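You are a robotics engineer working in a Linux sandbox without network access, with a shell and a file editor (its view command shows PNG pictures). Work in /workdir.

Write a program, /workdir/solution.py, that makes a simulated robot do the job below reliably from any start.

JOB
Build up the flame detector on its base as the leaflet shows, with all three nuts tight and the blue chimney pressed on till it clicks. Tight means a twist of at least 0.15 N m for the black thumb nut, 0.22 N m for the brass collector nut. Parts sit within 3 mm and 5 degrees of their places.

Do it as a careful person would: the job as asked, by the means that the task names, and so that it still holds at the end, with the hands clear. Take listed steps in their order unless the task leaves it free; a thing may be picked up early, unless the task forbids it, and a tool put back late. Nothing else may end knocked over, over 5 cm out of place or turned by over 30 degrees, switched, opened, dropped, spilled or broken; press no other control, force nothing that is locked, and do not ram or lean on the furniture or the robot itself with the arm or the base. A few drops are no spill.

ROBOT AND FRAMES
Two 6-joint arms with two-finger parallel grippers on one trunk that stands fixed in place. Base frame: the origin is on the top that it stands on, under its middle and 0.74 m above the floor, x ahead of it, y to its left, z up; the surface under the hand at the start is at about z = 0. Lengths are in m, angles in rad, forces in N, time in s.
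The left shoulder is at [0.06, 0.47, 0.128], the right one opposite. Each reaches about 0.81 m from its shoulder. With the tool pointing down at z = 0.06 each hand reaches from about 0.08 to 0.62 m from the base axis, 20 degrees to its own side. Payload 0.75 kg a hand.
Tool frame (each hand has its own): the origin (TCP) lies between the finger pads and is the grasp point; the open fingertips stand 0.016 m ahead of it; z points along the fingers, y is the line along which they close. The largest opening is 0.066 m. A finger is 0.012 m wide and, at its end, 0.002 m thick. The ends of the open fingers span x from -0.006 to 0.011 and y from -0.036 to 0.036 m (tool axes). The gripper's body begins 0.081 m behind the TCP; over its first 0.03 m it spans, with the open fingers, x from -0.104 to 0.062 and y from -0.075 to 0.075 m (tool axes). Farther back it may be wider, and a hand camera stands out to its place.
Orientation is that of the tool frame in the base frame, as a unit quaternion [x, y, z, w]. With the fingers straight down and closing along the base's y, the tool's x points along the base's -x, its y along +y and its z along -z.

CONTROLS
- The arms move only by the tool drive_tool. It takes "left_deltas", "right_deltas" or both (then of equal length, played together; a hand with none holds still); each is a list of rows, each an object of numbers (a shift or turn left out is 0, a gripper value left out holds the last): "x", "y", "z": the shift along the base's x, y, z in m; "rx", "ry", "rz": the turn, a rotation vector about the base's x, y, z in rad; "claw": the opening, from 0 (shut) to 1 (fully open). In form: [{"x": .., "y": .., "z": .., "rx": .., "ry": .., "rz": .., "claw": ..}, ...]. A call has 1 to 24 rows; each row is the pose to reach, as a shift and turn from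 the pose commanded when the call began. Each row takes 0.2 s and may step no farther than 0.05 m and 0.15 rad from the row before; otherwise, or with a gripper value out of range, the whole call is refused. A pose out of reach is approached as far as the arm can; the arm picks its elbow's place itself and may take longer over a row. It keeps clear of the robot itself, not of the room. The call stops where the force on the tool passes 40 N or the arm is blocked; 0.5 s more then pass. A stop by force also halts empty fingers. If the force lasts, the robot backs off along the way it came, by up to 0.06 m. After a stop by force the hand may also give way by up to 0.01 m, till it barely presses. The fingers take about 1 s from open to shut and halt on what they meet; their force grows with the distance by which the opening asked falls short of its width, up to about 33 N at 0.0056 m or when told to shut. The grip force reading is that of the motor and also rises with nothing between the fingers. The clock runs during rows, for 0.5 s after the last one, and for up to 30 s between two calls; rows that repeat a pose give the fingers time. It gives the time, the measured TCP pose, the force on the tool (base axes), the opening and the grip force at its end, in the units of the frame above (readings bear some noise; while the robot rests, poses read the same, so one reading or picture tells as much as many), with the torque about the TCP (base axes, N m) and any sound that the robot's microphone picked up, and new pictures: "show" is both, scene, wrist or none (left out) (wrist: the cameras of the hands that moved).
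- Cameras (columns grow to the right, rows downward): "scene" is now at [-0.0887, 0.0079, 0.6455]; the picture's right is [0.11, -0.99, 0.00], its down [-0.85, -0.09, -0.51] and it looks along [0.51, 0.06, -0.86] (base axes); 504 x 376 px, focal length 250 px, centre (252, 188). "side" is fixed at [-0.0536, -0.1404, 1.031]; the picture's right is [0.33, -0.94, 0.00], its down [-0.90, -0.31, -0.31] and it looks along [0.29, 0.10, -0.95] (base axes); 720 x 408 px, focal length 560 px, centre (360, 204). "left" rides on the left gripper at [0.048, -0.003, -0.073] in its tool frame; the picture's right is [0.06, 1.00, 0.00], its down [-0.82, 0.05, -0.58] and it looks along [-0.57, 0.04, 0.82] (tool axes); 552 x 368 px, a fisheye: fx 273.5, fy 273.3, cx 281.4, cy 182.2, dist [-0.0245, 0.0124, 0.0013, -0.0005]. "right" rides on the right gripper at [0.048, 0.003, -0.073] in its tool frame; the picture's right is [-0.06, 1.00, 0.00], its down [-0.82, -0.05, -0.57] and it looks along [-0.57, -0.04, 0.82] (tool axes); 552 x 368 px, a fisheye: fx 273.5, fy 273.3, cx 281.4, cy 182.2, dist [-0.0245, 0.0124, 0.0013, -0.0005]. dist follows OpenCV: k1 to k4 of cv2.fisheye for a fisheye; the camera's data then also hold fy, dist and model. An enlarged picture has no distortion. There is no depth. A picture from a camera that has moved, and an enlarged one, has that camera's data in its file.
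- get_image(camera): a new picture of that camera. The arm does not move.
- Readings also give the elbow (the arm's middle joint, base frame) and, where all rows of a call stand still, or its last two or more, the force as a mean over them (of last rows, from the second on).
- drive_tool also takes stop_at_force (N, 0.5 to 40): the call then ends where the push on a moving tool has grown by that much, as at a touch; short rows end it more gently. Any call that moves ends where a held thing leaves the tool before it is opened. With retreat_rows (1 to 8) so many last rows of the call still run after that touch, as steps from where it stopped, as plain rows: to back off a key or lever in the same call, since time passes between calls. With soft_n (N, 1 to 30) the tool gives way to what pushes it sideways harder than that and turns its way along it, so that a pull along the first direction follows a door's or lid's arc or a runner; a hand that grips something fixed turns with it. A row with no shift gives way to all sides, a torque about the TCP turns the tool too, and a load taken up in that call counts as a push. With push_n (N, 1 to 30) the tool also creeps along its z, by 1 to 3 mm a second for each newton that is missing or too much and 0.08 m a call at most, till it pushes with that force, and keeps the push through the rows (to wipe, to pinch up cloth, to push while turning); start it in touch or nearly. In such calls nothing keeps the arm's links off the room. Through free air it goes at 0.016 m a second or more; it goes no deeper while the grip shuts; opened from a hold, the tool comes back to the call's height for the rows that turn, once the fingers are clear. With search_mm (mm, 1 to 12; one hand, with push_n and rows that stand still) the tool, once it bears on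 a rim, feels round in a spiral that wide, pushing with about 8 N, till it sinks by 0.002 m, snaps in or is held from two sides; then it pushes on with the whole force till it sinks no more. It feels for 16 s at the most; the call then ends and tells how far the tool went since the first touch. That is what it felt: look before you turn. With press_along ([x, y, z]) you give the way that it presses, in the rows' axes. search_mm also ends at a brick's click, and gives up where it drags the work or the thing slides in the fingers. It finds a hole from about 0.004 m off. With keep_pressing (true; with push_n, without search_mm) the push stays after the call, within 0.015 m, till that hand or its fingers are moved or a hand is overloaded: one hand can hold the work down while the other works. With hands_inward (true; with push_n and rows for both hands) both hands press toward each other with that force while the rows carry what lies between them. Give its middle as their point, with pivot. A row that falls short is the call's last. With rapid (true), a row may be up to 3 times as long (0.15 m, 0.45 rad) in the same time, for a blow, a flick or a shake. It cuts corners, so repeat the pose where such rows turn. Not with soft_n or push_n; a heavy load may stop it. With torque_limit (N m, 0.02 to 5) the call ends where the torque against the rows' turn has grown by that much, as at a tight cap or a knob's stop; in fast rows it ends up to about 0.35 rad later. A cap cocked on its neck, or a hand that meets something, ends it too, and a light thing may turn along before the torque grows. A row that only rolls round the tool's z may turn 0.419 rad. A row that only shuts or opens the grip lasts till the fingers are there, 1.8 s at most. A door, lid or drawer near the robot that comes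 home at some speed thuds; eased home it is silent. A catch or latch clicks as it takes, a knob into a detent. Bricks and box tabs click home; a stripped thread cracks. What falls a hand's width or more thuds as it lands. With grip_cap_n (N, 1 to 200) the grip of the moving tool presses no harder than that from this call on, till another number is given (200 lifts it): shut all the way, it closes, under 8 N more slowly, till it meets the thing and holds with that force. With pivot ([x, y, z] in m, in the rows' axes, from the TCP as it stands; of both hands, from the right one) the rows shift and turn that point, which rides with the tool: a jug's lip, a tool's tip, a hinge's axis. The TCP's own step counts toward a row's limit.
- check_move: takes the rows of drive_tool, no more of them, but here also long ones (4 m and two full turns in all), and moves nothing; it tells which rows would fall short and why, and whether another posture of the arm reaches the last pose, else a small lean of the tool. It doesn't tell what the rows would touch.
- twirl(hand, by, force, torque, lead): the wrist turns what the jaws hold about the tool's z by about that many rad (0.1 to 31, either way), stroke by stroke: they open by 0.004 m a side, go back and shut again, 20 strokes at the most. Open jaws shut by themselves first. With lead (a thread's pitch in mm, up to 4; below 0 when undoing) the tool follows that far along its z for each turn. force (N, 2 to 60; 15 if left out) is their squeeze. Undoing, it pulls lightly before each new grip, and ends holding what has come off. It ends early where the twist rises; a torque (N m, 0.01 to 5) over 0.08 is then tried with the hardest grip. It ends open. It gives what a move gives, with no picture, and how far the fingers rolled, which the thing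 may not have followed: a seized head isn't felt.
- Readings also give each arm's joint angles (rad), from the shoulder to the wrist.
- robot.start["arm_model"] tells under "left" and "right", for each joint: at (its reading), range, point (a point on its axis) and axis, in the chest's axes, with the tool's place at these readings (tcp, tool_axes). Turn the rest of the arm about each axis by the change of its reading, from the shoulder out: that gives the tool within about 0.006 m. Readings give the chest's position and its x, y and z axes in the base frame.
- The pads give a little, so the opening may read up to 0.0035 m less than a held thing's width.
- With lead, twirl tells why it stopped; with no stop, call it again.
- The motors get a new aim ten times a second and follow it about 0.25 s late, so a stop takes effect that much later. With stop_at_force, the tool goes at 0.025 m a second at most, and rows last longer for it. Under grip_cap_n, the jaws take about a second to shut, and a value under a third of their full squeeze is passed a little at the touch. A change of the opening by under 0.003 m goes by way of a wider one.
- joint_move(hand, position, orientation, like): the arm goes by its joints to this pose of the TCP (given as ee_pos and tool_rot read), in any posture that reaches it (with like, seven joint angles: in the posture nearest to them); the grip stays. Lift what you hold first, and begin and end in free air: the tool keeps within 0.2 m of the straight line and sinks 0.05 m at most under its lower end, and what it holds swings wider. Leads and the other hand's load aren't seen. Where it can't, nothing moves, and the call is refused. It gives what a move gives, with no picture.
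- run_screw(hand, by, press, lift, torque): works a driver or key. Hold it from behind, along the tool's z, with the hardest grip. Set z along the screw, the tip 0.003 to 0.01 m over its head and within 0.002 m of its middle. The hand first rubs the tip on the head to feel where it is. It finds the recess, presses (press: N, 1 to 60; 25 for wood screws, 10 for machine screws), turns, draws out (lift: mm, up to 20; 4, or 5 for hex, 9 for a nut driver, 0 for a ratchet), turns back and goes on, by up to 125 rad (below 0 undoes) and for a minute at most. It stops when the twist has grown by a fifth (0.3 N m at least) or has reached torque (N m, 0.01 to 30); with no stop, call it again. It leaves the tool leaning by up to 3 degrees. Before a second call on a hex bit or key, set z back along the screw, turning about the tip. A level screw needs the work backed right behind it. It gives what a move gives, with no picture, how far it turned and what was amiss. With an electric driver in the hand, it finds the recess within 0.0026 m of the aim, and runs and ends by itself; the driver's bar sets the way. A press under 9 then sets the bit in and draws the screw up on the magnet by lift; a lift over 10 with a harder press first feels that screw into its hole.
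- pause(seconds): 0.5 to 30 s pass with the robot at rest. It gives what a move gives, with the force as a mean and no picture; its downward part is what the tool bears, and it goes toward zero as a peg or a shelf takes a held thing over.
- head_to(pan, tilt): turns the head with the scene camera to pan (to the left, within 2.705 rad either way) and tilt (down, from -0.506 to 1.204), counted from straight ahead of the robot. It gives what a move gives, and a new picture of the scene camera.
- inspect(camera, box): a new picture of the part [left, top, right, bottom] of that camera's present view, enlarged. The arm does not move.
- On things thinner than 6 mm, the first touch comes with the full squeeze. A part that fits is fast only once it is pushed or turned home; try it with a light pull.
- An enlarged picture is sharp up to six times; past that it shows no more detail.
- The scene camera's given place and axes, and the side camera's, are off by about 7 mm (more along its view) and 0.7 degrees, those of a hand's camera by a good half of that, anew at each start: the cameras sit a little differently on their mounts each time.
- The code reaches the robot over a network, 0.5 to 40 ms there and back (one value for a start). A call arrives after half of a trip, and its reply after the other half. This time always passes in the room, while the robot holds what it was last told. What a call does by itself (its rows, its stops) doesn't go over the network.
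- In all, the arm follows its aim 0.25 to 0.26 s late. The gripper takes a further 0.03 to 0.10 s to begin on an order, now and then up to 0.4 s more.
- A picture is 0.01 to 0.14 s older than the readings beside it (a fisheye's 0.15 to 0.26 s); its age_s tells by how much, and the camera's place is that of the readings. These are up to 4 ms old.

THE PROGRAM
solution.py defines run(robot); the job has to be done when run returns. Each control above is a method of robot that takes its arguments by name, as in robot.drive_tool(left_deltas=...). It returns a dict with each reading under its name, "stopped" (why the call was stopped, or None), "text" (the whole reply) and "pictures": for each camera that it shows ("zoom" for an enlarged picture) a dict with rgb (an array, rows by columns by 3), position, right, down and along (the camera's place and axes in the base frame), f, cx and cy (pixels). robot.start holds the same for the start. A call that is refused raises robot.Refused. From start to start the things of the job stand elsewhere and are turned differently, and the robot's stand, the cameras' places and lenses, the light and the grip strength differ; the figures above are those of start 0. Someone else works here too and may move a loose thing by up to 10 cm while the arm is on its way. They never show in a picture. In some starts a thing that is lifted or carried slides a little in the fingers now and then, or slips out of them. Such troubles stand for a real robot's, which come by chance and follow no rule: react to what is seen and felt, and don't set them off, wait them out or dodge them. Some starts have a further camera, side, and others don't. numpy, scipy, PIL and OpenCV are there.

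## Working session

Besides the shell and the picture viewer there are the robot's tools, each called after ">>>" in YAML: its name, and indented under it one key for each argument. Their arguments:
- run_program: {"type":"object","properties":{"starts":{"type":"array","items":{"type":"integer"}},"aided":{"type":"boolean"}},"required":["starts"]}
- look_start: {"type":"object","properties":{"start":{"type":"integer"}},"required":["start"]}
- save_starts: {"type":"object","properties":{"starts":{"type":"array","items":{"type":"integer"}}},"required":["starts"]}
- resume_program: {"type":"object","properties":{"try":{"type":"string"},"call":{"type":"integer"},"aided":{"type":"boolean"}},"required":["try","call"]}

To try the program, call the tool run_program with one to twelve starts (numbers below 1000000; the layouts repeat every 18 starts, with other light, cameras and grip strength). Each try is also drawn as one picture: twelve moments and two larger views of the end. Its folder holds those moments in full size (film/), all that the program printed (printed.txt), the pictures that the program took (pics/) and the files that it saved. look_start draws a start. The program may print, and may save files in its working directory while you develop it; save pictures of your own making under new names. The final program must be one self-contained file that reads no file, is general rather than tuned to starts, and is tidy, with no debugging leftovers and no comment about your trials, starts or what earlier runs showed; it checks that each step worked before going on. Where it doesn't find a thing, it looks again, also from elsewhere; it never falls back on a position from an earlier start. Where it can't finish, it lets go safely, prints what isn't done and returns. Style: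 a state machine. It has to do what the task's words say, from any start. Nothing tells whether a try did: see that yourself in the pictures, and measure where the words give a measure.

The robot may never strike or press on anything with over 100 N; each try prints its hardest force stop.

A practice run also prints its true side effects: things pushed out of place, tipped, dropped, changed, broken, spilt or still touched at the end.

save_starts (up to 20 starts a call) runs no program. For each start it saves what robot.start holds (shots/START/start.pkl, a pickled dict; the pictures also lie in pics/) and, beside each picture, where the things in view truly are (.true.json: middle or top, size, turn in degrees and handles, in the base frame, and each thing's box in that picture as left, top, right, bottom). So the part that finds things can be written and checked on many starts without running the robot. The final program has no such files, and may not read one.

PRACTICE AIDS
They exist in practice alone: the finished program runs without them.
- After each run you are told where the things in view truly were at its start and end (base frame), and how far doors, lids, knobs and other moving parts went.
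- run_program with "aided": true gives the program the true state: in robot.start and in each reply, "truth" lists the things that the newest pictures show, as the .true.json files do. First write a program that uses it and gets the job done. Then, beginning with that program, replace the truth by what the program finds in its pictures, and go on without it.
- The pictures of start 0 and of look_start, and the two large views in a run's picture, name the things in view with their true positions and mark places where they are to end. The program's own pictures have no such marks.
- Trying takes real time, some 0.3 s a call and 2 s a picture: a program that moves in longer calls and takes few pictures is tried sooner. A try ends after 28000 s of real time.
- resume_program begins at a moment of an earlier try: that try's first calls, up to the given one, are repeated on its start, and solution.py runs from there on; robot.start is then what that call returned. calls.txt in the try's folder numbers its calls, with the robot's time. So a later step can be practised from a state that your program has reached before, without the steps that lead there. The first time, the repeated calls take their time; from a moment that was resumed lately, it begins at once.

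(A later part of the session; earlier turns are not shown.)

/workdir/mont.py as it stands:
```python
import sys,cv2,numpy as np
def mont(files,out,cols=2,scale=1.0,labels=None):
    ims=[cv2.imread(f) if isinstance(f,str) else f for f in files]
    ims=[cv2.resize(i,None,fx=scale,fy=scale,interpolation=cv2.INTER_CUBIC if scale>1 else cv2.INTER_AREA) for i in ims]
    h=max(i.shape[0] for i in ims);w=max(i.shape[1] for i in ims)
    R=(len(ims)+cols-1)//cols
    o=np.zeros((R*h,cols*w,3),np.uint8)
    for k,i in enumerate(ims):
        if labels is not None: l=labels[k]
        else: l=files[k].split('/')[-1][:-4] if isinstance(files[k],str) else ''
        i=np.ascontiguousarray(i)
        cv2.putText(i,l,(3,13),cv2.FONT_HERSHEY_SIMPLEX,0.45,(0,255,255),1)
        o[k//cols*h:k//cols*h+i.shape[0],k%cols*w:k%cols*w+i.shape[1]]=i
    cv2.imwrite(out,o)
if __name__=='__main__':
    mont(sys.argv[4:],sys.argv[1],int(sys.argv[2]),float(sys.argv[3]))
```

```bash
cd /workdir; cat src/e_plan.py
```

```text
# ---------------------------------------------------------------------------
# What stands on the table, and planning the hands' poses among it
# ---------------------------------------------------------------------------

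ROOMY = 8 * MM
NOTHING = (np.inf, None)
TRUNK = Body(cylinder(52, 0, 25), cylinder(24, 0, 700))
ARM_FOOT = Body(cylinder(125, 0, 25), cylinder(75, 0, 170))


class Tall:
    """Tall things, known only by points of the table that they cover."""

    def __init__(self, points):
        self.tree = cKDTree(np.vstack([np.reshape(points, (-1, 2)), [(9, 9)]]))

    def distance(self, points):
        aside = self.tree.query(points[:, :2], distance_upper_bound=0.06)[0].clip(None, 0.06)
        return np.maximum(aside - 6 * MM, points[:, 2] - 0.29)


class World:
    def __init__(self, arms):
        self.base, self.fitted, self.loose, self.boards, self.tall = None, [], [], [], Tall([])
        self.robot = [(TRUNK, np.eye(4))] + [(ARM_FOOT, pose([*arm.shoulder[:2], 0])) for arm in arms]

    def assembly(self):
        """The base with what is fitted to it, in the base's frame."""
        return Body(*BASE.members, *[(thing.kind.body, thing.T) for thing in self.fitted])

    def fixtures(self):
        return self.boards + ([(self.assembly(), self.base)] if self.base is not None else [])

    def ground(self, point):
        """The height of what a part at this place would lie on."""
        column = grid([point[0]], [point[1]], np.arange(52.5, 0, -1) * MM)
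        inside = np.zeros(len(column), bool)
        for body, T in self.fixtures():
            if length(T[:2, 3] - point[:2]) < 0.14:
                inside |= body.distance(apply(inv(T), column)) < 0
        return column[inside, 2].max(initial=-0.5 * MM) + 0.5 * MM

    def hovering(self, kind, T):
        """How far a part at this pose is above what lies beneath its lowest side."""
        points = apply(T, kind.points)
        lowest = points[:, 2].min()
        return lowest - self.ground(points[points[:, 2] < lowest + 2 * MM].mean(0))

    def rested(self, kind, T, eye):
        """The pose moved along the line of sight until the part lies on something."""
        for _ in range(2):
            ray = apply(T, kind.middle) - eye
            T = shifted(T, -ray * self.hovering(kind, T) / ray[2])
        return T

    def spare(self, points, margins, without=None):
        """The least room that these points have beyond their margins."""
        least = min(ROOMY, (np.minimum(points[:, 2], self.tall.distance(points)) - margins).min())
        solids = [(body, T, T[:2, 3], 0.14) for body, T in self.robot + self.fixtures()]
        solids += [(thing.kind.body, thing.T, thing.middle[:2], thing.kind.radius)
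                   for thing in self.loose if thing is not without]
        for body, T, centre, radius in solids:
            near = np.hypot(*(points[:, :2] - centre).T) < radius + margins + ROOMY
            if body is not TRUNK:
                near &= points[:, 2] < 0.19
            if near.any():
                least = min(least, (body.distance(apply(inv(T), points[near])) - margins[near]).min())
        return least

    def room(self, T, opening, without=None, load=np.zeros((0, 3))):
        """The room that a hand has at this pose, with these points of a load in the tool frame."""
        points = np.vstack([hand_points(round(opening, 3)), load])
        return self.spare(apply(T, points), MM + 0.06 * np.linalg.norm(points - FINGERTIP * Z, axis=1), without)


def cramp(room):
    """The cost of having only this much room."""
    return np.inf if room < -3.5 * MM else (max(0, 5 * MM - room) / (4 * MM)) ** 2


def strain(arm, T):
    """The cost of a tool pose: near the joints' limits, leaning, or with the camera looking from low down."""
    q = arm.joints(T)
    leeway, lean = arm.leeway(q), np.arccos(np.clip(-T[2, 2], -1, 1))
    if leeway < 0.08:
        return np.inf
    sight = T[2, :3] @ [0.45, 0, -0.89]
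    return 5 * max(0, 0.35 - leeway) + (lean / 0.7) ** 2 + 0.04 * q[5] ** 2 + 3 * max(0, 0.5 - sight)


def cheapest(options, further):
    """Of (cost, option) pairs, the best (cost, result) once further(option) has given more cost and the result."""
    winner = NOTHING
    for cost, option in sorted(options, key=lambda pair: pair[0]):
        if cost >= winner[0]:
            break
        more, result = further(option)
        if cost + more < winner[0]:
            winner = cost + more, result
    return winner


def hold_of(kind, turn, lean, depth):
    """The part's pose in the tool frame for a grasp turned about the part's axis and leaning from it."""
    return inv(pose(kind.waist, about_z(turn) @ about_y(lean) @ DOWN) @ pose([-kind.aside, 0, depth - FINGERTIP]))


def squeezed(kind, held):
    """The pose in the tool frame that a part takes up once the pads press on it."""
    across = heading(held[1, :3])
    R = swing(held[:3, :3] @ level(across + kind.off_flat(across)), Y) @ held[:3, :3]
    return pose(apply(held, kind.waist) * [1, 0, 1] - R @ kind.waist, R)


def fitting(kind, target, held, like):
    """The tool pose that brings a held part to the target; a round part keeps the tool turned much as like is."""
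    if kind.keyed:
        return target @ inv(held)
    R = like[:3, :3] @ held[:3, :3]
    return pose(target[:3, 3], swing(R[:, 2], target[:3, 2]) @ R) @ inv(held)


class Grasp:
    """A way to take a part: the arm, the part's pose in its tool, the opening, and the way in from above."""

    def __init__(self, arm, thing, held, opening):
        self.arm, self.held, self.opening = arm, held, min(opening, FULL_OPENING)
        T = thing.T @ inv(held)
        self.up = unit(Z - T[:3, 1] * T[2, 1])
        self.rise = (thing.points @ self.up).max() - (apply(T, hand_points(0)[-360:]) @ self.up).min() + 4 * MM

    def tool(self, T, above=0.0):
        return shifted(T @ inv(self.held), self.up * above)


class Planner:
    def __init__(self, world, arms):
        self.world, self.arms = world, arms

    def seating(self, arm, step, held, without=None):
        """The best tool pose for letting a held part go on the assembly."""
        target = self.world.base @ step.raised(step.let_go)
        poses = [target @ pose(R=about_z(turn)) @ inv(held) for turn in all_round(1 if step.kind.keyed else 24)]

        def further(T):
            above = shifted(T, (step.clear - step.let_go + 25 * MM) * Z)
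            if arm.leeway(arm.joints(above)) < 0:
                return NOTHING
            return cramp(self.world.room(T, step.kind.width + 8 * MM, without)), T
        return cheapest([(1.5 * strain(arm, T), T) for T in poses], further)

    def spots(self, thing):
        """Free places on the table, near the base, for putting a part down."""
        places = grid(np.arange(0.09, 0.4, 0.02), np.arange(-0.3, 0.31, 0.02), [0.02])
        places = places[np.argsort(np.linalg.norm(places - self.world.base[:3, 3], axis=1))]
        ring = np.array([level(a) * share for a in all_round(12) for share in (0.5, 1)]) * (thing.kind.radius + 0.02)
        found = []
        for place in places:
            points = place + ring - 12 * MM * Z
            if len(found) < 10 and all(length(place - other) > 0.05 for other in found) \
                    and self.world.spare(points, np.zeros(len(points)), thing) > 2 * MM:
                found.append(place)
        return found

    def resting(self, arm, step, thing, held, spots, known):
        """The best pose at which to let a held part go on the table, so that it is easier to fit from there."""
        kind = thing.kind
        upside_down = thing.T[2, 2] < -0.5 and not kind.two_ended
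        options = []
        for number, spot in enumerate(spots):
            for tipped in (90 * DEG,) if upside_down else (0.0,):
                for turn in all_round(12):
                    R = about_z(turn) @ about_y(tipped)
                    rest = pose(spot - R @ kind.middle, R)
                    rest = shifted(rest, -apply(rest, kind.points)[:, 2].min() * Z)
                    key = number, round(turn, 2) if tipped or kind.keyed else 0
                    spins = [heading(side * held[1, :3]) - np.pi / 2 for side in (1, -1)] if tipped else [0.0]
                    for spin in spins:
                        T = rest @ pose(R=about_z(-spin)) @ inv(held)
                        for short in (0.0, 18 * DEG) if kind.radius < 1.5 * kind.width else (0.0,):
                            lean = angle(T[:3, 2], -Z)
                            back = rot(unit(np.cross(T[:3, 2], -Z)) * min(short, lean))
                            U = pose(T[:3, 3], back @ T[:3, :3])
                            U = shifted(U, -apply(U @ held, kind.points)[:, 2].min() * Z)
                            options.append((strain(arm, U) + 4 * short, (U, key, rest)))

        def further(option):
            U, key, rest = option
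            cost = cramp(self.world.room(U, kind.width + 8 * MM, thing))
            if cost < np.inf and key not in known:
                known[key] = self.direct(step, Thing(kind, rest), thing)[0]
            return (cost + known[key], U) if cost < np.inf else NOTHING
        return cheapest(sorted(options, key=lambda pair: pair[0])[:60], further)

    def parting(self, arm, thing, held):
        """A pose for laying a held part on the table just as it hangs."""
        options = []
        for spot in self.spots(thing):
            for turn in all_round(12):
                T = pose(spot, about_z(turn) @ arm.tool[:3, :3])
                T = shifted(T, -apply(T, np.vstack([apply(held, thing.kind.points), hand_points(0)]))[:, 2].min() * Z)
                options.append((min(50, strain(arm, T)), T))
        return cheapest(options, lambda T: (min(20, cramp(self.world.room(T, arm.opening + 8 * MM))), T))[1]

    def grasping(self, thing, onward, without):
        """The best grasp, counting the cost of going on with it: onward(arm, held)."""
        kind = thing.kind
        hovering = self.world.hovering(kind, thing.T)
        T = shifted(thing.T, -hovering * Z) if abs(hovering) < 4 * MM else thing.T
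        start = heading(T[2, :3]) if abs(T[2, 2]) < 0.97 and not len(kind.flats) else 0.0
        options, known = [], {}
        for turn in start + all_round(24):
            off_flat = abs(kind.off_flat(turn + np.pi / 2))
            slope = abs(T[2, :3] @ level(turn + np.pi / 2))
            if off_flat > (0.01 if kind.keyed else 1) or slope > 0.35:
                continue
            for lean in np.array([0, 12, 24, 36, 48, 60, 75, 90, 110, 130, 150]) * DEG:
                for signed in {lean, -lean}:
                    for shallow, depth in enumerate(kind.depths):
                        held = hold_of(kind, turn, signed, depth)
                        tool = T @ inv(held)
                        cost = 0.3 * lean + 2 * off_flat + 4 * slope + 0.7 * shallow
                        key = signed, depth, turn if kind.keyed else 0
                        if tool[2, 2] < -0.4:
                            options += [(cost + strain(arm, tool), (arm, held, key)) for arm in self.arms]

        def further(option):
            arm, held, key = option
            if kind.body.distance(apply(inv(held), hand_points(round(kind.width + 3 * MM, 3)))).min() < 0.4 * MM:
                return NOTHING
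            choices = []
            for narrow, play in enumerate((15 * MM, 9 * MM)):
                grasp = Grasp(arm, Thing(kind, T), held, kind.width + play)
                choices.append((cramp(self.world.room(grasp.tool(T), grasp.opening, without)) + 0.5 * narrow, grasp))
            cost, grasp = min(choices, key=lambda pair: pair[0])
            above = grasp.tool(T, grasp.rise)
            q = arm.joints(above) + arm.run_up(above)
            if cost == np.inf or arm.leeway(q) < 0:
                return NOTHING
            cost += min(3, cramp(self.world.room(arm.forward(q), grasp.opening, without)))
            if (arm, key) not in known:
                known[arm, key] = onward(arm, held)[0]
            return cost + known[arm, key], grasp
        return cheapest(options, further)

    def direct(self, step, thing, without):
        return self.grasping(thing, lambda arm, held: self.seating(arm, step, held, without), without)

    def plan(self, step, thing):
        """The best grasp for fitting a part, or failing that for moving it to where it can be fitted from."""
        cost, grasp = self.direct(step, thing, thing)
        if grasp is None:
            spots, known = self.spots(thing), {}
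            cost, grasp = self.grasping(thing, lambda arm, held: self.resting(arm, step, thing, held, spots, known),
                                        thing)
        return cost, grasp

    def turning(self, step):
        """The arm, its tool's pose in the base's frame and the angle through which it can roll from there, for taking
        a part on its seat from straight above."""
        kind, options = step.kind, []
        for arm in self.arms:
            outward = arm.outward(self.world.base[:3, 3]) - heading(self.world.base[:3, 0])
            poses = [step.seat @ inv(hold_of(kind, outward + turn, 0, kind.depths[0] + MM))
                     for turn in np.arange(150, -151, -5) * DEG]
            costs = np.array([strain(arm, self.world.base @ T) + min(9, cramp(
                self.world.room(self.world.base @ T, kind.width + 7 * MM) + 2 * MM)) for T in poses])
            for count in range(6, 31, 2) if step.twist else (0,):
                options += [(costs[k:k + count + 1].max() + (20 / count if count else 0), (arm, poses[k], count * 5 * DEG))
                            for k in range(len(poses) - count)]
        return min(options, key=lambda pair: pair[0])

    def viewpoint(self, arms, point, distance, turn=0.0, least_lean=0.0):
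        """The best arm and pose for looking at a point from this far beyond the tool, turned from the plain view."""
        options = []
        for arm in arms:
            for lean in least_lean + np.array([0, 15, 30]) * DEG:
                for aside in wrap(all_round(12)):
                    R = about_z(arm.outward(point)) @ about_y(-lean) @ about_z(turn + aside) @ DOWN
                    for back in (0, 0.03, 0.06):
                        T = pose(point - R @ [-0.01, 0, distance + back], R)
                        options.append((strain(arm, T) + abs(aside) + 20 * back, (arm, T)))
        return cheapest(options, lambda option: (cramp(self.world.room(option[1], 0.05) - 3 * MM), option))

    def route(self, arm, goal, opening, load):
        """Poses through which the hand gets over to above the goal, no higher than it must."""
        start = arm.tool
        halfway = arm.forward((arm.joints(start) + arm.joints(goal)) / 2)
        hanging = max((np.vstack([hand_points(0), load]) @ -T[2, :3]).max() for T in (start, goal))
        options = []
        for height in hanging + np.arange(0.06, 0.23, 0.02):
            ends = [shifted(T, max(0, height - T[2, 3]) * Z) for T in (start, goal)]
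            detour = pose([0.21, (start[1, 3] + goal[1, 3]) / 2, max(T[2, 3] for T in ends)], halfway[:3, :3])
            options += [(10 * height, ends), (10 * height + 1, [ends[0], detour, ends[1]])]

        def further(poses):
            postures = [arm.joints(poses[0])] + [q for a, b in zip(poses, poses[1:]) for q in arm.line(a, b)]
            room = min(self.world.room(arm.forward(q), opening, None, load) for q in postures)
            return ((ROOMY - room) / (2 * MM)) ** 2 + 30 * max(0, -min(map(arm.leeway, postures))), poses
        return [shifted(T, SLACK * Z) for T in cheapest(options, further)[1]]
```

```bash
cd /workdir; sed -n 1,270p src/g_job.py
```

```text
# ---------------------------------------------------------------------------
# The job as a state machine: each state is a method that gives the next one
# ---------------------------------------------------------------------------

SETBACKS_A_STEP = 12
BASE_CORNERS = grid([-0.04, 0.04], [-0.07, 0.07], [0.03])
SEEN = 0.3
GUIDING_FORCE = 8
CLICK_FORCE = 30
PAD_FRICTION = 0.55


class Job:
    def __init__(self, robot):
        self.arms = [Arm(robot, side) for side in ("left", "right")]
        self.arm, self.other = self.arms
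        self.world = World(self.arms)
        self.planner = Planner(self.world, self.arms)
        self.scene = Scene(robot, self.world)
        self.link = np.eye(4)       # from the watching arm's frame to the working arm's
        self.base = None            # the base as the working arm last saw it
        self.thing = None           # the part in work
        self.held = None            # its pose in the tool, while it is held
        self.fast = False           # whether it has been tightened or has clicked
        self.calibrated, self.setbacks = False, 0

    @property
    def step(self):
        return STEPS[len(self.world.fitted)]

    def run(self):
        state = self.survey
        while state is not None:
            try:
                state = state()
            except (Setback, self.arm.robot.Refused) as trouble:
                print(f"Step {len(self.world.fitted) + 1}: {trouble}.")
                self.setbacks += 1
                if state in (self.give_up, self.finish):
                    return
                state = self.recover if self.setbacks <= SETBACKS_A_STEP else self.give_up

    # ----- States

    def survey(self):
        self.park()
        self.scene.survey()
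        if self.world.base is None:
            raise Setback("the base is not to be seen")
        return self.choose if self.calibrated else self.calibrate

    def calibrate(self):
        """Each hand camera sees the base from several sides, which gives the offsets of the joints."""
        sightings, from_scene = [], self.world.base
        for arm in self.arms:
            self.employ(arm, from_scene[:3, 3], watched=False)
            found_fingers = False
            for turn, lean, distance in ((0, 0.4, 0.11), (0.9, 0.1, 0.08), (0, 0, 0.08), (-0.9, 0.1, 0.08)):
                self.go_and_look([arm], apply(self.world.base, 0.04 * Z), distance, turn, lean, 45 * MM)
                found_fingers = found_fingers or arm.find_fingers()
                view, T = arm.look(apply(self.world.base, BASE_CORNERS), 0.012), self.world.base
                guesses = [U @ pose(R=about_z(a)) for U in nearer_and_farther(view, T) for a in (-0.06, 0, 0.06)]
                found = locate(view, BASE, guesses, 0.035, Belief(0.02, 0.1), [arm.hand()], keep=4)
                if found.support > 0.45:
                    sightings.append((arm, arm.q, inv(found.T) @ arm.tool))
                    self.solve_offsets(sightings, from_scene)
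            if sum(seen[0] is arm for seen in sightings) < 2:
                raise Setback(f"the {arm.side} hand's camera does not find the base")
        self.scene.correct(self.world.base @ inv(from_scene))
        self.calibrated = True
        return self.choose

    def choose(self):
        """Chooses a part for the step and has a hand camera find just how it lies."""
        plans = [(*self.planner.plan(self.step, thing), thing)
                 for thing in self.world.loose if thing.kind is self.step.kind]
        if not plans:
            self.scene.look_elsewhere()
            raise Setback(f"no {self.step.kind.name} is to be seen")
        _, grasp, self.thing = min(plans, key=lambda plan: plan[0])
        distance = 0.04 + min(self.thing.kind.radius, 0.035)
        for turn in (0.0, 1.2):
            self.go_and_look([grasp.arm] if grasp else self.arms, self.thing.middle, distance, turn)
            if self.examine(rough=True):
                return self.pick
        self.scene.doubt(self.thing)
        raise Setback(f"the {self.thing.kind.name} is not where it was seen")

    def pick(self):
        thing, kind = self.thing, self.thing.kind
        for _ in range(3):
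            grasp, planned = self.planner.plan(self.step, thing)[1], thing.T
            if grasp is None:
                raise Setback(f"no hand can get at the {kind.name}")
            arm = grasp.arm
            self.employ(arm, thing.middle, watched=False)
            self.go(arm, grasp.tool(thing.T, grasp.rise + 4 * MM), grasp.opening)
            if not self.examine(rough=False):
                raise Setback(f"the {kind.name} is no longer where it was")
            if length(gap(planned, thing.T)[:3]) < 6 * MM and length(gap(planned, thing.T)[3:]) < 12 * DEG:
                break
        arm.settle(grasp.tool(thing.T, grasp.rise), 0.9 * MM, 3)
        goal = grasp.tool(thing.T)
        flat_on_table = apply(goal, FINGERTIP * Z)[2] - self.world.ground(apply(goal, [0, grasp.opening / 2, 0])) < 2 * MM
        for _ in range(2):
            to_go = gap(arm.tool, goal)[:3] @ -grasp.up
            if to_go > 2 * MM:
                arm.push(-grasp.up * (to_go + (4 * MM if flat_on_table else 0)), 7)
        if gap(arm.tool, goal)[:3] @ -grasp.up > 4 * MM:
            raise Setback(f"the fingers met something on their way to the {kind.name}")
        held = squeezed(kind, inv(arm.tool) @ thing.T)
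        arm.grip(0)
        if not self.holding():
            raise Setback(f"the fingers missed the {kind.name}")
        self.held = held
        self.world.loose.remove(thing)
        arm.rise(max(0.025, self.step.clear + BASE_FEET + 5 * MM - thing.T[2, 3] if thing.caught else 0))
        return self.carry

    def carry(self):
        """Sees how the part sits in the fingers, and whether it can be fitted as it is held."""
        arm, kind = self.arm, self.thing.kind
        T = arm.tool @ self.held
        view = arm.look(apply(T, kind.points), 7 * MM)
        found = self.find_held(view, T)
        if found.support > SEEN:
            self.held = inv(arm.tool) @ found.T
        return self.insert if self.planner.seating(arm, self.step, self.held)[1] is not None else self.set_down

    def insert(self):
        arm, step, kind = self.arm, self.step, self.step.kind
        like = self.planner.seating(arm, step, self.held)[1]
        self.employ(arm, like[:3, 3], watched=True)
        self.base = self.world.base
        self.go(arm, fitting(kind, self.target(step.clear + 9 * MM), self.held, like))
        self.observe_held()
        arm.clicked = False
        for _ in range(4):
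            for again in (step.clear > step.entry, False):
                goal = fitting(kind, self.target(step.entry + 3 * MM), self.held, like)
                arm.settle(goal, 0.45 * MM, 9, step.clear - step.entry, self.held[:3, 3])
                if again:
                    self.observe_held()
            for _ in range(3):
                before = self.seated(arm.tool @ self.held)[2, 3]
                stopped = arm.push(-self.base[:3, 2] * (before - step.let_go + 2 * MM), GUIDING_FORCE)["stopped"]
                after = self.seated(arm.tool @ self.held)[2, 3]
                if not stopped or after < step.let_go + 1.5 * MM or before - after < 1.5 * MM:
                    break
            self.observe_held()
            T = self.seated(arm.tool @ self.held)
            if T[2, 3] < step.entry - min(2.5 * MM, 0.4 * (step.entry - step.let_go)) and self.aside(T) < 2 * MM:
                self.fast = step.clicks and arm.clicked
                self.let_go(arm.tool @ self.held)
                return self.check
            arm.rise(step.clear + 4 * MM - T[2, 3])
            self.observe_held()
        return self.set_down

    def set_down(self):
        """Puts the held part on a free place of the table, to take it up afresh."""
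        arm, thing = self.arm, self.thing
        goal = self.planner.resting(arm, self.step, thing, self.held, self.planner.spots(thing), {})[1]
        if goal is None:
            goal = self.planner.parting(arm, thing, self.held)
        self.employ(arm, goal[:3, 3], watched=False)
        self.go(arm, shifted(goal, 10 * MM * Z))
        arm.push(-Z * (arm.tool[2, 3] - goal[2, 3] + 6 * MM), 4)
        thing.T, thing.caught = arm.tool @ self.held, False
        self.let_go(thing.T)
        self.world.loose.append(thing)
        self.setbacks += 1
        return self.choose if self.setbacks <= SETBACKS_A_STEP else self.give_up

    def check(self):
        """Sees how the part sits on the assembly."""
        step, kind = self.step, self.step.kind
        self.employ(self.arm, self.world.base[:3, 3], watched=True)
        found = self.observe_placed()
        if found.support < SEEN:
            self.go_and_look([self.arm], apply(self.world.base @ step.seat, kind.middle), 0.07, 0.8, watched=True)
            found = self.observe_placed()
        if found.support < SEEN:
            self.setbacks += 1
            return self.survey
        T = self.seated(found.T)
        high, tilt = T[2, 3] - step.seat[2, 3], angle(T[:3, 2], Z)
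        if self.aside(T) < 2.5 * MM and high < 1.5 * MM and tilt < 3.5 * DEG \
                and (self.fast or not (step.twist or step.clicks)):
            self.world.fitted.append(Thing(kind, levelled(T, step.seat[2, 3])))
            print(f"Step {len(self.world.fitted)} is done: the {kind.name} is in its place.")
            self.fast, self.setbacks = False, 0
            return self.choose if len(self.world.fitted) < len(STEPS) else self.finish
        self.thing, self.fast = Thing(kind, found.T, caught=True), False
        self.setbacks += 1
        if self.setbacks > SETBACKS_A_STEP:
            return self.give_up
        if (step.twist or step.clicks) and self.aside(T) < 2.5 * MM and tilt < 10 * DEG and T[2, 3] < step.entry:
            return self.screw if step.twist else self.press
        self.world.loose.append(self.thing)
        return self.pick

    def screw(self):
        """Turns a nut down stroke by stroke with a grip that slips once the nut bears, then tightens it."""
        step, kind = self.step, self.step.kind
        goal, span = self.straddle()
        arm, axis = self.arm, self.arm.forward(self.arm.q)[:3, 2]
        arm.drive([np.r_[SLACK / 2.5 * Z, 0, 0, 0]])
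        bearing = False
        for stroke in range(int(14 * 2 * np.pi / span)):
            if bearing:
                rolled = self.tighten(axis, span)
                bearing = rolled < span
            else:
                rolled = span
                self.roll(axis, span, 0, -Z * MM * (stroke < 2), 1.25 * step.twist / (PAD_FRICTION * kind.width))
                bearing = arm.torque @ -axis > 0.6 * step.twist
            if not self.holding():
                raise Setback(f"the {kind.name} has come off its thread")
            if self.fast:
                break
            drift = np.clip(0.4 * (goal - arm.tool)[:3, 3], -1.5 * MM, 1.5 * MM)
            self.roll(axis, -rolled, kind.width + 7 * MM, drift)
        self.let_go(self.thing.T)
        return self.check

    def press(self):
        self.straddle()
        arm = self.arm
        arm.grip(0)
        arm.clicked = False
        for _ in range(5):
            if arm.clicked or arm.force[2] > CLICK_FORCE:
                break
            arm.push(-6 * MM * Z, CLICK_FORCE)
        self.fast = arm.clicked
        arm.rise(-SLACK + 0.3 * MM * max(0.0, arm.force[2]))
        self.let_go(self.thing.T)
        return self.check

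    def recover(self):
        arm = self.arm
        if self.held is not None and self.holding():
            arm.rise(0.02)
            return self.carry
        self.held, self.fast = None, False
        arm.grip(arm.opening + 8 * MM)
        arm.rise(0.035)
        near_seat = self.calibrated and length((self.world.base @ self.step.seat - arm.tool)[:2, 3]) < 0.04
        return self.check if near_seat else self.survey

    def finish(self):
        self.park()
        print("The flame detector is built up.")

    def give_up(self):
        print("Not done:", ", ".join(step.kind.name for step in STEPS[len(self.world.fitted):]))
        arm = self.arm
        if self.held is not None and self.holding():
            goal = self.planner.parting(arm, self.thing, self.held)
            self.go(arm, shifted(goal, 10 * MM * Z))
            arm.push(-0.025 * Z, 4)
        self.held = None
        arm.grip(arm.opening + 8 * MM)
        arm.rise(0.05)
        self.park()

    # ----- Moving
```

```bash
cd /workdir; sed -n 270,520p src/g_job.py; cat dev/aided.py dev/hooks.py dev/record.py dev/data.py
```

```text
    # ----- Moving

    def go(self, arm, goal, opening=None):
        load = apply(self.held, self.thing.kind.points) if arm is self.arm and self.held is not None else np.zeros((0, 3))
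        if length(gap(arm.tool, goal)[:3]) < 0.015 and length(gap(arm.tool, goal)[3:]) < 0.2:
            arm.approach(goal, opening=opening)
        else:
            arm.approach(goal, self.planner.route(arm, goal, opening or arm.opening, load), opening=opening)

    def go_and_look(self, arms, point, distance, turn, lean=0.0, opening=FULL_OPENING, watched=False):
        found = self.planner.viewpoint(arms, point, distance, turn, lean)[1]
        if found is None:
            raise Setback("no hand can get a view of that place")
        self.employ(found[0], point, watched)
        self.go(*found, opening)

    def withdraw(self, arm, goal):
        if length(gap(arm.tool, goal)[:3]) > 0.025:
            self.go(arm, goal, FULL_OPENING)

    def parking(self, arm):
        return pose([0.25, np.sign(arm.shoulder[1]) * 0.45, 0.22], DOWN)

    def park(self):
        for arm in self.arms:
            self.withdraw(arm, self.parking(arm))

    def employ(self, arm, point, watched):
        """Makes this the working arm. The other watches the assembly from its own side, or keeps out of the way."""
        if arm is not self.arm:
            self.arm, self.other, self.link = arm, self.arm, inv(self.link)
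        towards = self.other.outward(self.world.base[:3, 3])
        post = pose([*(self.world.base[:3, 3] - 0.28 * level(towards))[:2], 0.16],
                    about_z(towards) @ about_y(-0.4) @ DOWN)
        if watched:
            self.withdraw(self.other, post)
        elif length((self.other.tool[:3, 3] - point)[:2]) < 0.27 or length((self.other.tool - self.world.base)[:2, 3]) < 0.25:
            self.withdraw(self.other, post if length((post[:3, 3] - point)[:2]) > 0.27 else self.parking(self.other))

    def holding(self):
        return self.arm.squeeze > 4 and abs(self.arm.opening + MM - self.thing.kind.width) < 3.5 * MM

    def let_go(self, T):
        """Opens the fingers and lifts them clear of the part at this pose."""
        arm, kind = self.arm, self.thing.kind
        self.held = None
        arm.grip(kind.width + 8 * MM)
        grasp = Grasp(arm, Thing(kind, T), inv(arm.tool) @ T, arm.opening)
        arm.rise(grasp.rise + 12 * MM, grasp.up)
        arm.approach(shifted(arm.tool, -2 * MM * Z), opening=FULL_OPENING)

    def straddle(self):
        """Brings open fingers down round the part that has been set on the assembly, from straight above."""
        step, kind = self.step, self.step.kind
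        _, (arm, T, span) = self.planner.turning(step)
        rise = self.thing.points[:, 2].max() - apply(self.world.base @ T, FINGERTIP * Z)[2] + 4 * MM
        self.employ(arm, self.world.base[:3, 3], watched=True)
        self.go(arm, shifted(self.world.base @ T, (rise + 4 * MM) * Z), kind.width + 9 * MM)
        found = self.observe_placed()
        if found.support < SEEN:
            raise Setback(f"the {kind.name} is no longer on the assembly")
        self.thing.T = found.T
        goal = self.base @ shifted(T, (apply(self.seated(found.T), kind.waist) - step.seat[:3, 3]) * [1, 1, 0])
        arm.settle(shifted(goal, rise * Z), 0.6 * MM, 6)
        arm.push(-Z * (arm.tool - goal)[2, 3], 7)
        if (arm.tool - goal)[2, 3] > 5 * MM:
            raise Setback(f"the fingers do not get down round the {kind.name}")
        return goal, span

    def roll(self, axis, turn, opening, shift, force=200):
        """Sets the fingers, then rolls the hand about its axis."""
        count = int(abs(turn) / 0.4) + 1
        steps = [np.zeros(6)] + [np.r_[np.zeros(3), axis * turn * k / count] for k in range(1, count + 1)]
        if self.arm.drive(steps + [np.r_[shift, axis * turn]], opening, grip_cap_n=force)["stopped"]:
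            raise Setback("the hand was stopped while it turned")

    def tighten(self, axis, span):
        """Turns on by small steps with the hardest grip until the twist is well over what is asked.
        Gives the angle rolled."""
        arm, rolled, aim = self.arm, 0.0, 1.4 * self.step.twist + 0.04
        arm.grip(0)
        while rolled < span:
            twist = arm.torque @ -axis
            if twist > aim:
                self.fast = True
                break
            turn = min(np.clip((aim - twist) / 2.5, 0.02, 0.1), span - rolled + 1e-6)
            arm.drive([np.r_[0, 0, 0, axis * turn]] * 2)
            rolled += turn
        return rolled

    # ----- Seeing

    def solve_offsets(self, sightings, from_scene):
        def base_at(values):
            return pose(from_scene[:3, 3] + [*values[12:14], 0], about_z(values[14]) @ from_scene[:3, :3])

        def errors(values):
            offsets = dict(zip(self.arms, values[:12].reshape(2, 6)))
            misses = [gap(arm.forward(q + offsets[arm]), base_at(values) @ tool) / np.repeat([2 * MM, 0.6 * DEG], 3)
                      for arm, q, tool in sightings]
            return np.concatenate([*misses, values / np.repeat([3 * DEG, 6 * MM, DEG], [12, 2, 1])])
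        values = least_squares(errors, np.zeros(15), loss="soft_l1", f_scale=2).x
        self.arms[0].offsets, self.arms[1].offsets = values[:12].reshape(2, 6)
        self.world.base = base_at(values)

    def examine(self, rough):
        """The working hand's camera finds the loose part in work near where it is thought to be."""
        arm, thing, kind = self.arm, self.thing, self.thing.kind
        reach = 14 * MM if rough else 6 * MM
        view = arm.look(thing.middle + grid(*[[-0.5, 0.5]] * 3) * kind.radius if rough and not kind.keyed else thing.points,
                        reach)
        screens = [arm.hand(), (self.world.assembly(), self.world.base)]
        guesses = kind.spins(thing.T) + (kind.ways_to_lie(thing.middle, 12) if rough else [])
        belief = Belief([6 * MM, 6 * MM, 4 * MM], 10 * DEG, point=kind.middle) if rough else \
            Belief(2 * MM, [2 * DEG, 2 * DEG, 4 * DEG], point=kind.middle)

        def rested(T):
            return self.world.rested(kind, T, view.eye) if rough and not thing.caught else T
        found = locate(view, kind.body, guesses, reach, belief, screens, 1 if rough else 2, 10 if rough else 4, rested)
        if found.support < SEEN:
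            return False
        thing.T = found.T @ kind.end_over_end if kind.two_ended and found.T[2, 2] < 0 else found.T
        return True

    def find_held(self, view, T):
        """The held part in the working hand's view; it may have slid or swung between the pads."""
        arm, kind = self.arm, self.thing.kind
        belief = self.held_belief()
        found = locate(view, kind.body, [T], 4 * MM, belief, [arm.hand()])
        if found.support < 0.45:
            waist = pose(apply(T, kind.waist), arm.tool[:3, :3])
            swung = [waist @ pose(R=about_y(a)) @ inv(waist) @ T for a in np.arange(-30, 31, 10) * DEG]
            guesses = [U for T in swung for U in nearer_and_farther(view, T, (0.96, 1, 1.04))]
            farther = locate(view, kind.body, guesses, 8 * MM, belief, [arm.hand()], 1, 8)
            found = farther if farther.support > found.support + 0.08 else found
        return found

    def held_belief(self):
        return Belief(np.array([2, 0.6, 2]) * MM, np.array([1.5, 3, 2]) * DEG, self.arm.tool[:3, :3], self.thing.kind.waist)

    def take_views(self, focus):
        """Both hands' pictures of the assembly and of the focus points, as (wide, close), in the working arm's frame."""
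        whole = np.vstack([apply(self.world.base, BASE_CORNERS), focus])
        views = []
        for arm, link, margin in ((self.arm, np.eye(4), 5 * MM), (self.other, self.link, 9 * MM)):
            wide = arm.look(apply(inv(link), whole), 8 * MM)
            close = wide if self.step.kind.keyed else arm.look(apply(inv(link), focus), margin)
            wide.T = close.T = link @ wide.T
            views.append((wide, close))
        return views

    def find_assembly(self, wide, close, screens):
        body = self.world.assembly()
        found = locate(wide, body, [self.world.base], 8 * MM, Belief(4 * MM, 1.5 * DEG), screens, 1)
        if found.support < 0.4:
            guesses = [self.world.base @ pose(R=about_z(a)) for a in np.arange(-12, 13, 4) * DEG]
            found = best([found, locate(wide, body, guesses, 0.025, Belief(5 * MM, 3 * DEG), screens, 1)])
        if close is not wide:
            belief = Belief(np.array([0.4, 0.4, 0.2]) * MM, 0.05 * DEG, point=self.step.seat[:3, 3])
            found.T = fit([close], body, found.T, belief, screens, (6, 4, 3, 2)).T
        return found

    def join(self, views, own, watched):
        """Moves the watching camera so that both cameras see a body at one place. Gives the usable close views."""
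        if watched.support < SEEN:
            return [views[0][1]]
        change = own.T @ inv(watched.T)
        self.link = change @ self.link
        wide, close = views[1]
        wide.T = close.T = change @ wide.T
        return [views[0][1], close]

    def note_base(self, found):
        if found.support < SEEN:
            raise Setback("the hand's camera does not find the assembly")
        self.base, self.world.base = found.T, levelled(found.T, BASE_FEET)

    def triangulate(self, views, found, belief, screens):
        """Refits a part, found in the first view, in all views at once."""
        body, ray = self.step.kind.body, unit(found.T[:3, 3] - views[0].eye)
        fits = [fit(views, body, shifted(found.T, ray * along), belief, screens, (6, 4, 3, 2, 2), found.T)
                for along in np.array([0, -1.5, 1.5, -3, 3]) * MM]
        return best(fits)

    def observe_held(self):
        """Both cameras see the held part over the assembly."""
        arm, step, kind = self.arm, self.step, self.step.kind
        if not self.holding():
            raise Setback("the part slipped out of the fingers")
        T = arm.tool @ self.held
        views = self.take_views(np.vstack([apply(T, kind.points), self.target(step.entry - 4 * MM)[:3, 3]]))
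        hand = arm.hand()
        if kind.keyed:
            found = self.find_held(views[0][1], T)
            close = self.join(views, found, locate(views[1][1], kind.body, [found.T], 8 * MM, Belief(3 * MM, DEG), [hand]))
            screens = [hand, (kind.body, found.T)]
            base = self.find_assembly(close[-1], close[-1], screens)
            base.T = fit(close, self.world.assembly(), base.T, Belief(MM, 0.3 * DEG), screens, (4, 3, 2)).T
            self.note_base(base)
        else:
            own, watched = [self.find_assembly(*pair, [hand, (kind.body, T)]) for pair in views]
            self.note_base(own)
            close = self.join(views, own, watched)
            screens = [hand, (self.world.assembly(), self.base)]
            found = self.find_held(close[0], T)
            found = self.triangulate(close, found if found.support > SEEN else Fit(T), self.held_belief(), screens)
        if found.support > 0.2:
            self.held = inv(arm.tool) @ found.T

    def observe_placed(self):
        """Both cameras look for the step's part at its seat or above it."""
        step, kind = self.step, self.step.kind
        seat, top = [self.world.base @ step.raised(z) for z in (step.seat[2, 3], min(step.entry, step.let_go + 6 * MM))]
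        views = self.take_views(np.vstack([apply(seat, kind.points), apply(top, kind.points)]))
        hand = self.arm.hand()
        own, watched = [self.find_assembly(*pair, [hand, (kind.body, seat), (kind.body, top)]) for pair in views]
        self.note_base(own)
        close = self.join(views, own, watched)
        screens = [hand, (self.world.assembly(), self.base)]
        belief = Belief(np.array([1.5, 1.5, 2]) * MM, np.array([3, 3, 5]) * DEG, point=kind.middle)
        heights = np.arange(step.seat[2, 3], step.entry + 2 * MM, 3 * MM)
        guesses = [T for z in heights for T in kind.spins(self.target(z))]
        scored = sorted(guesses, key=lambda T: -sum(
            score for view in close for score, _ in slide(view, kind.body, T, 1.5 * MM, screens)))
        return best(fit(close, kind.body, T, belief, screens, (12, 8, 6, 4, 3, 2, 2)) for T in scored[:4])

    def target(self, z):
        """The pose of the step's part at this height over its mate."""
        step = self.step
        aside = self.world.fitted[step.mate].T[:3, 3] * [1, 1, 0] if step.mate is not None else 0
        return self.base @ shifted(step.raised(z), aside)

    def seated(self, T):
        return inv(self.base) @ T

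    def aside(self, T):
        """How far the farthest end of a part, posed on the base, is from the line down to its seat."""
        ends = apply(T, [(0, -0.048, 0), (0, 0.048, 0)]) - [(0, -0.048, 0), (0, 0.048, 0)] if self.step.kind.keyed else T[None, :3, 3]
        return np.linalg.norm((ends - self.step.seat[:3, 3])[:, :2], axis=1).max()


def run(robot):
    Job(robot).run()


# ---- dev only: survey from the truth ----
_KINDS={k.name:k for k in (JET,GASKET,HOUSING,THUMB_NUT,INSULATOR,TUBE,BRASS_NUT,CHIMNEY)}
class Scene:
    def __init__(s,robot,world): s.robot,s.world=robot,world
    def correct(s,T): pass
    def look_elsewhere(s): pass
    def doubt(s,thing): pass
    def tiles(s):
        p=s.robot.get_image(camera='scene')['pictures']['scene']; v=View(p,camera_pose(p))
        px=v.project(grid([-0.01,0.47],[-0.48,0.48],[0,0.06])); lo,hi=np.clip(px.min(0),0,v.size),np.clip(px.max(0),0,v.size)
        n=np.ceil((hi-lo-20)/(np.array([126,94])-20)).astype(int)
        for y in np.linspace(lo[1],hi[1]-94,n[1]):
            for x in np.linspace(lo[0],hi[0]-126,n[0]): s.robot.inspect(camera='scene',box=[int(x),int(y),int(x)+126,int(y)+94])
    def survey(s):
        truth=s.robot.get_image(camera='scene')['truth']; w=s.world; s.tiles()
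        w.loose=[];w.boards=[];tall=[]
        for t in truth:
            if t['name']=='detector base' and w.base is None: w.base=pose([*t['centre'][:2],0.004],about_z((t['yaw']+90)*DEG))
        for t in truth:
            c=np.array(t['centre']); R=about_z((t.get('yaw',0)+90)*DEG)
            if t['name'] in _KINDS:
                k=_KINDS[t['name']]
                if w.base is not None and any(f.kind is k and length(apply(w.base,f.middle)-c)<0.006 for f in w.fitted): continue
                w.loose.append(Thing(k,pose(c-R@k.middle,R)))
            elif 'board' in t['name']: w.boards.append((HOUSING_BOARD if 'housing' in t['name'] else COLLECTOR_BOARD,pose([*c[:2],0],R)))
            elif t['name'] in('detector leaflet','white laundry tub'):
                a,b=t['size'][1]/2,t['size'][0]/2
                tall.append((grid(np.arange(-a,a,0.01),np.arange(-b,b,0.01),[0])@R.T+c)[:,:2])
        w.tall=Tall(np.vstack(tall))


# ---- dev only: trace ----
np.set_printoptions(precision=1,suppress=True,linewidth=250)
_trace=open('trace.txt','w'); _job=[None]
def _n(): return len(_job[0].arm.robot.log)-1
def _say(*a): print(_n(),*a,file=_trace,flush=True)
def _draw(view,items,name,screens=()):
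    im=view.rgb[:,:,::-1].copy()
    for body,T in items:
        _,px,n=outline(view,body,T,screens,step=5)
        if len(px)==0: continue
        off,cl=nearest_edges(view,px,n,2)
        for p,o,c in zip(px,off,cl): cv2.circle(im,(int(p[0]*16),int(p[1]*16)),12,(0,255,0) if c>0.4 and abs(o)<1 else (0,0,255),-1,cv2.LINE_AA,4)
    return im
def _save(name,ims): cv2.imwrite('%04d_%s.jpg'%(_n(),name),np.hstack([cv2.resize(i,(440,440),interpolation=cv2.INTER_AREA) for i in ims]),[1,85])
def _true(j,name,near):
    for n,kw,r in j.arm.robot.log[::-1]:
        T=[t for t in r.get('truth') or [] if t['name']==name]
        if T:
            t=min(T,key=lambda t:length(np.array(t['centre'])-near)); return np.array(t['centre']),t['yaw'],t['tilt']
        if 'truth' not in r and n=='drive_tool': return None
def _tr(j,near=None):
    t=_true(j,j.step.kind.name,j.arm.tool[:3,3] if near is None else near); b=_true(j,'detector base',0)
    if t is None or b is None: return ''
    return 'TRUE %s yaw %d tilt %d base %s %d'%((t[0]-b[0]*[1,1,0])/MM-[0,0,4]-j.step.kind.middle[2]/MM*Z,t[1],t[2],b[0][:2]/MM,b[1])
def _wrap(cls,name,after,before=None):
    f=getattr(cls,name)
    def g(self,*a,**k):
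        pre=before(self,*a,**k) if before else None
        r=f(self,*a,**k); after(self,r,pre,*a,**k); return r
    g.__name__=name; setattr(cls,name,g)
def _pp(T): return 'p %s tilt %.1f'%(T[:3,3]/MM,angle(T[:3,2],Z)/DEG)
def _t(j): return [r['t'] for n,k,r in j.arm.robot.log if 't' in r][-1]
_wrap(Job,'__init__',lambda j,r,p,robot:_job.__setitem__(0,j))
for _s in('survey','calibrate','choose','pick','carry','insert','set_down','check','screw','press','recover','finish','give_up'):
    _wrap(Job,_s,lambda *a:None,lambda j,_s=_s:_say('==',_s.upper(),len(j.world.fitted),j.arm.side,'t',_t(j)))
_wrap(Job,'solve_offsets',lambda j,r,p,s,b:len(s) in(4,8) and _say('offsets',j.arms[0].offsets/DEG,j.arms[1].offsets/DEG,'base',j.world.base[:2,3]/MM,round(heading(j.world.base[:3,0])/DEG,1)))
_last={}
_locate=locate
def locate(view,body,guesses,radius,belief,screens=(),*a,**k):
    f=_locate(view,body,guesses,radius,belief,screens,*a,**k); _last['loc']=(view,body,f,screens); return f
def _examined(j,r,T,rough):
    v,b,f,sc=_last['loc']; _save('exam',[_draw(v,[(b,f.T)],'',sc)]); m=apply(f.T,j.thing.kind.middle); t=_true(j,j.thing.kind.name,m)
    _say('exam',j.thing.kind.name,'%.2f'%f.support,'mid',m/MM,'tilt %.0f'%(angle(f.T[:3,2],Z)/DEG),'moved',(m-apply(T,j.thing.kind.middle))/MM,*(('err',(m-t[0])/MM,'tilt',t[2]) if t else ()))
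_wrap(Job,'examine',_examined,lambda j,rough:j.thing.T)
def _planned(p,r,t0,step,thing):
    g=r[1]
    _say('plan %.1f'%r[0],*((g.arm.side,'lean %.0f'%(angle(g.held[:3,2],-Z)/DEG),'tool',g.tool(thing.T)[:3,2].round(2).tolist(),'open %.0f'%(g.opening/MM)) if g else ()),'cpu %.1f'%(_time.process_time()-t0))
_wrap(Planner,'plan',_planned,lambda *a:_time.process_time())
def _held(j): return 'held %s axis %s'%(apply(j.held,j.thing.kind.waist)/MM,j.held[:2,2]/DEG)
def _carried(j,r,h):
    v,b,f,sc=_last['loc']; _save('held',[_draw(v,[(b,j.arm.tool@j.held)],'',sc)]); _say('in hand %.2f'%f.support,_held(j),'change',gap(h,j.held)[:3]/MM,gap(h,j.held)[3:]/DEG,'w %.1f'%(j.arm.opening/MM))
_wrap(Job,'carry',_carried,lambda j:j.held)
_wrap(Job,'take_views',lambda j,r,p,f:_last.update(views=r,sup=[]))
_wrap(Job,'find_assembly',lambda j,r,p,*a:_last['sup'].append(round(float(r.support),2)))
_wrap(Job,'triangulate',lambda j,r,p,v,f,*a:_last['sup'].append((round(float(f.support),2),round(float(r.support),2))))
def _shot(j,name,T):
    (w0,c0),(w1,c1)=_last['views']; A=(j.world.assembly(),j.base); P=(j.step.kind.body,T); h=j.arm.hand(); ims=[]
    for v in([w0,w1] if c0 is w0 else [w0,c0,w1,c1]):
        im=_draw(v,[A],'',[h,P]); keep=v.rgb; v.rgb=im[:,:,::-1]; ims.append(_draw(v,[P],'',[h,A])); v.rgb=keep
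    _save(name,ims)
def _observed(j,r,h):
    T=j.arm.tool@j.held; _shot(j,'obs',T); _say('obs',_last['sup'],_pp(j.seated(T)),'change',gap(h,j.held)[:3]/MM,gap(h,j.held)[3:]/DEG,_tr(j))
_wrap(Job,'observe_held',_observed,lambda j:j.held)
def _placed(j,r,p):
    _shot(j,'placed',r.T); _say('placed',_last['sup'],'%.2f'%r.support,_pp(j.seated(r.T)),_tr(j,j.target(j.step.seat[2,3])[:3,3]))
_wrap(Job,'observe_placed',_placed)
def _settled(a,r,n,goal,within,tries,straight=0,point=np.zeros(3)):
    _say('  settle calls',_n()-n,'miss',(apply(goal,point)-apply(a.tool,point))/MM,gap(a.tool,goal)[3:]/DEG)
_wrap(Arm,'settle',_settled,lambda *a,**k:_n())
def _extra(r): return [l[:90] for l in r['text'].split('\n') if l.strip() and not l.startswith(('left_','right_','chest','head','t:','left joints','right joints','stops so'))]
_wrap(Arm,'push',lambda a,r,T,shift,force:_say('  push',shift/MM,'went',gap(T,a.tool)[:3]/MM,'F',a.force,'w %.1f'%(a.opening/MM),_extra(r),_tr(_job[0])),lambda a,*x:a.tool)
def _rolled(j,r,p,axis,turn,opening,*a):
    if turn>0: _say('  roll M %.2f'%(j.arm.torque@-axis),'w %.1f'%(j.arm.opening/MM),'tcp',j.seated(j.arm.tool)[:3,3]/MM,'F',j.arm.force,_extra(j.arm.robot.log[-1][2]),_tr(j))
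_wrap(Job,'roll',_rolled)
def _tightened(j,r,n,axis,span):
    L=j.arm.robot.log[n+1:]; s=j.arm.side
    _say('  tighten rolled %.2f'%r,j.fast,'M',[round(float(np.array(x[2][s+'_ft_torque'])@-axis),2) for x in L],sum([_extra(x[2]) for x in L],[]),'grip',j.arm.squeeze,_tr(j))
_wrap(Job,'tighten',_tightened,lambda *a:_n())
_print=print
def print(*a,**k):
    if 'file' not in k and _job[0] is not None: _print(_n(),'##',*a,file=_trace,flush=True)
    if 'file' in k or 'is done' not in str(a[0]): _print(*a,**k)


# ---- dev only: log all calls ----
import pickle as _pickle, time as _time
class _Recorder:
    def __init__(s,robot):
        s._r=robot; s.start=robot.start; s.Refused=robot.Refused; s.log=[]; s._rec('start',{},robot.start)
    def _rec(s,name,kw,r):
        d={k:v for k,v in r.items() if k!='pictures'}
        d['pictures']={c:{a:b for a,b in p.items() if a!='rgb'} for c,p in r.get('pictures',{}).items()}
        s.log.append((name,kw,d))
    def __getattr__(s,name):
        def call(**kw):
            try: r=getattr(s._r,name)(**kw)
            except s.Refused as e:
                s.log.append((name,kw,{'refused':str(e),'pictures':{}})); print('  #%d REFUSED'%(len(s.log)-1),name,e); raise
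            s._rec(name,kw,r)
            if r.get('stopped') and 'stop_at_force' not in kw: _say('STOPPED',name,r['stopped'])
            return r
        return call
_run=run
def run(robot):
    rec=_Recorder(robot); t0=_time.time()
    try: _run(rec)
    finally:
        _pickle.dump(rec.log,open('log.pkl','wb')); print('calls',len(rec.log),'wall',round(_time.time()-t0),'cpu',round(_time.process_time()))
import pickle,glob,json,cv2,numpy as np,os,sys
sys.path.insert(0,'/workdir')
from mont import mont
def load(run):
    """list of (tag, picture dict with rgb, last readings)"""
    d='/workdir/runs/'+run
    log=pickle.load(open(d+'/log.pkl','rb'))
    out=[];last={}
    for i,(n,kw,r) in enumerate(log):
        if 'left_ee_pos' in r or 'right_ee_pos' in r: last={**last,**r}
        for c,p in r['pictures'].items():
            out.append(dict(i=i,tag=kw.get('tag'),cam=kw.get('camera',c),kind=c,p=p,r=last,truth=r.get('truth')))
    files=sorted(glob.glob(d+'/pics/*.png'))
    assert len(files)==len(out),(len(files),len(out))
    by={}
    for f in files: by.setdefault(os.path.basename(f)[4:-4] if os.path.basename(f)[3]=='_' else os.path.basename(f)[5:-4],[]).append(f)
    for o in out:
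        o['file']=by[o['kind']].pop(0)
    return out
def rgb(o):
    o['p']['rgb']=cv2.imread(o['file'])[:,:,::-1].copy(); return o['p']
```

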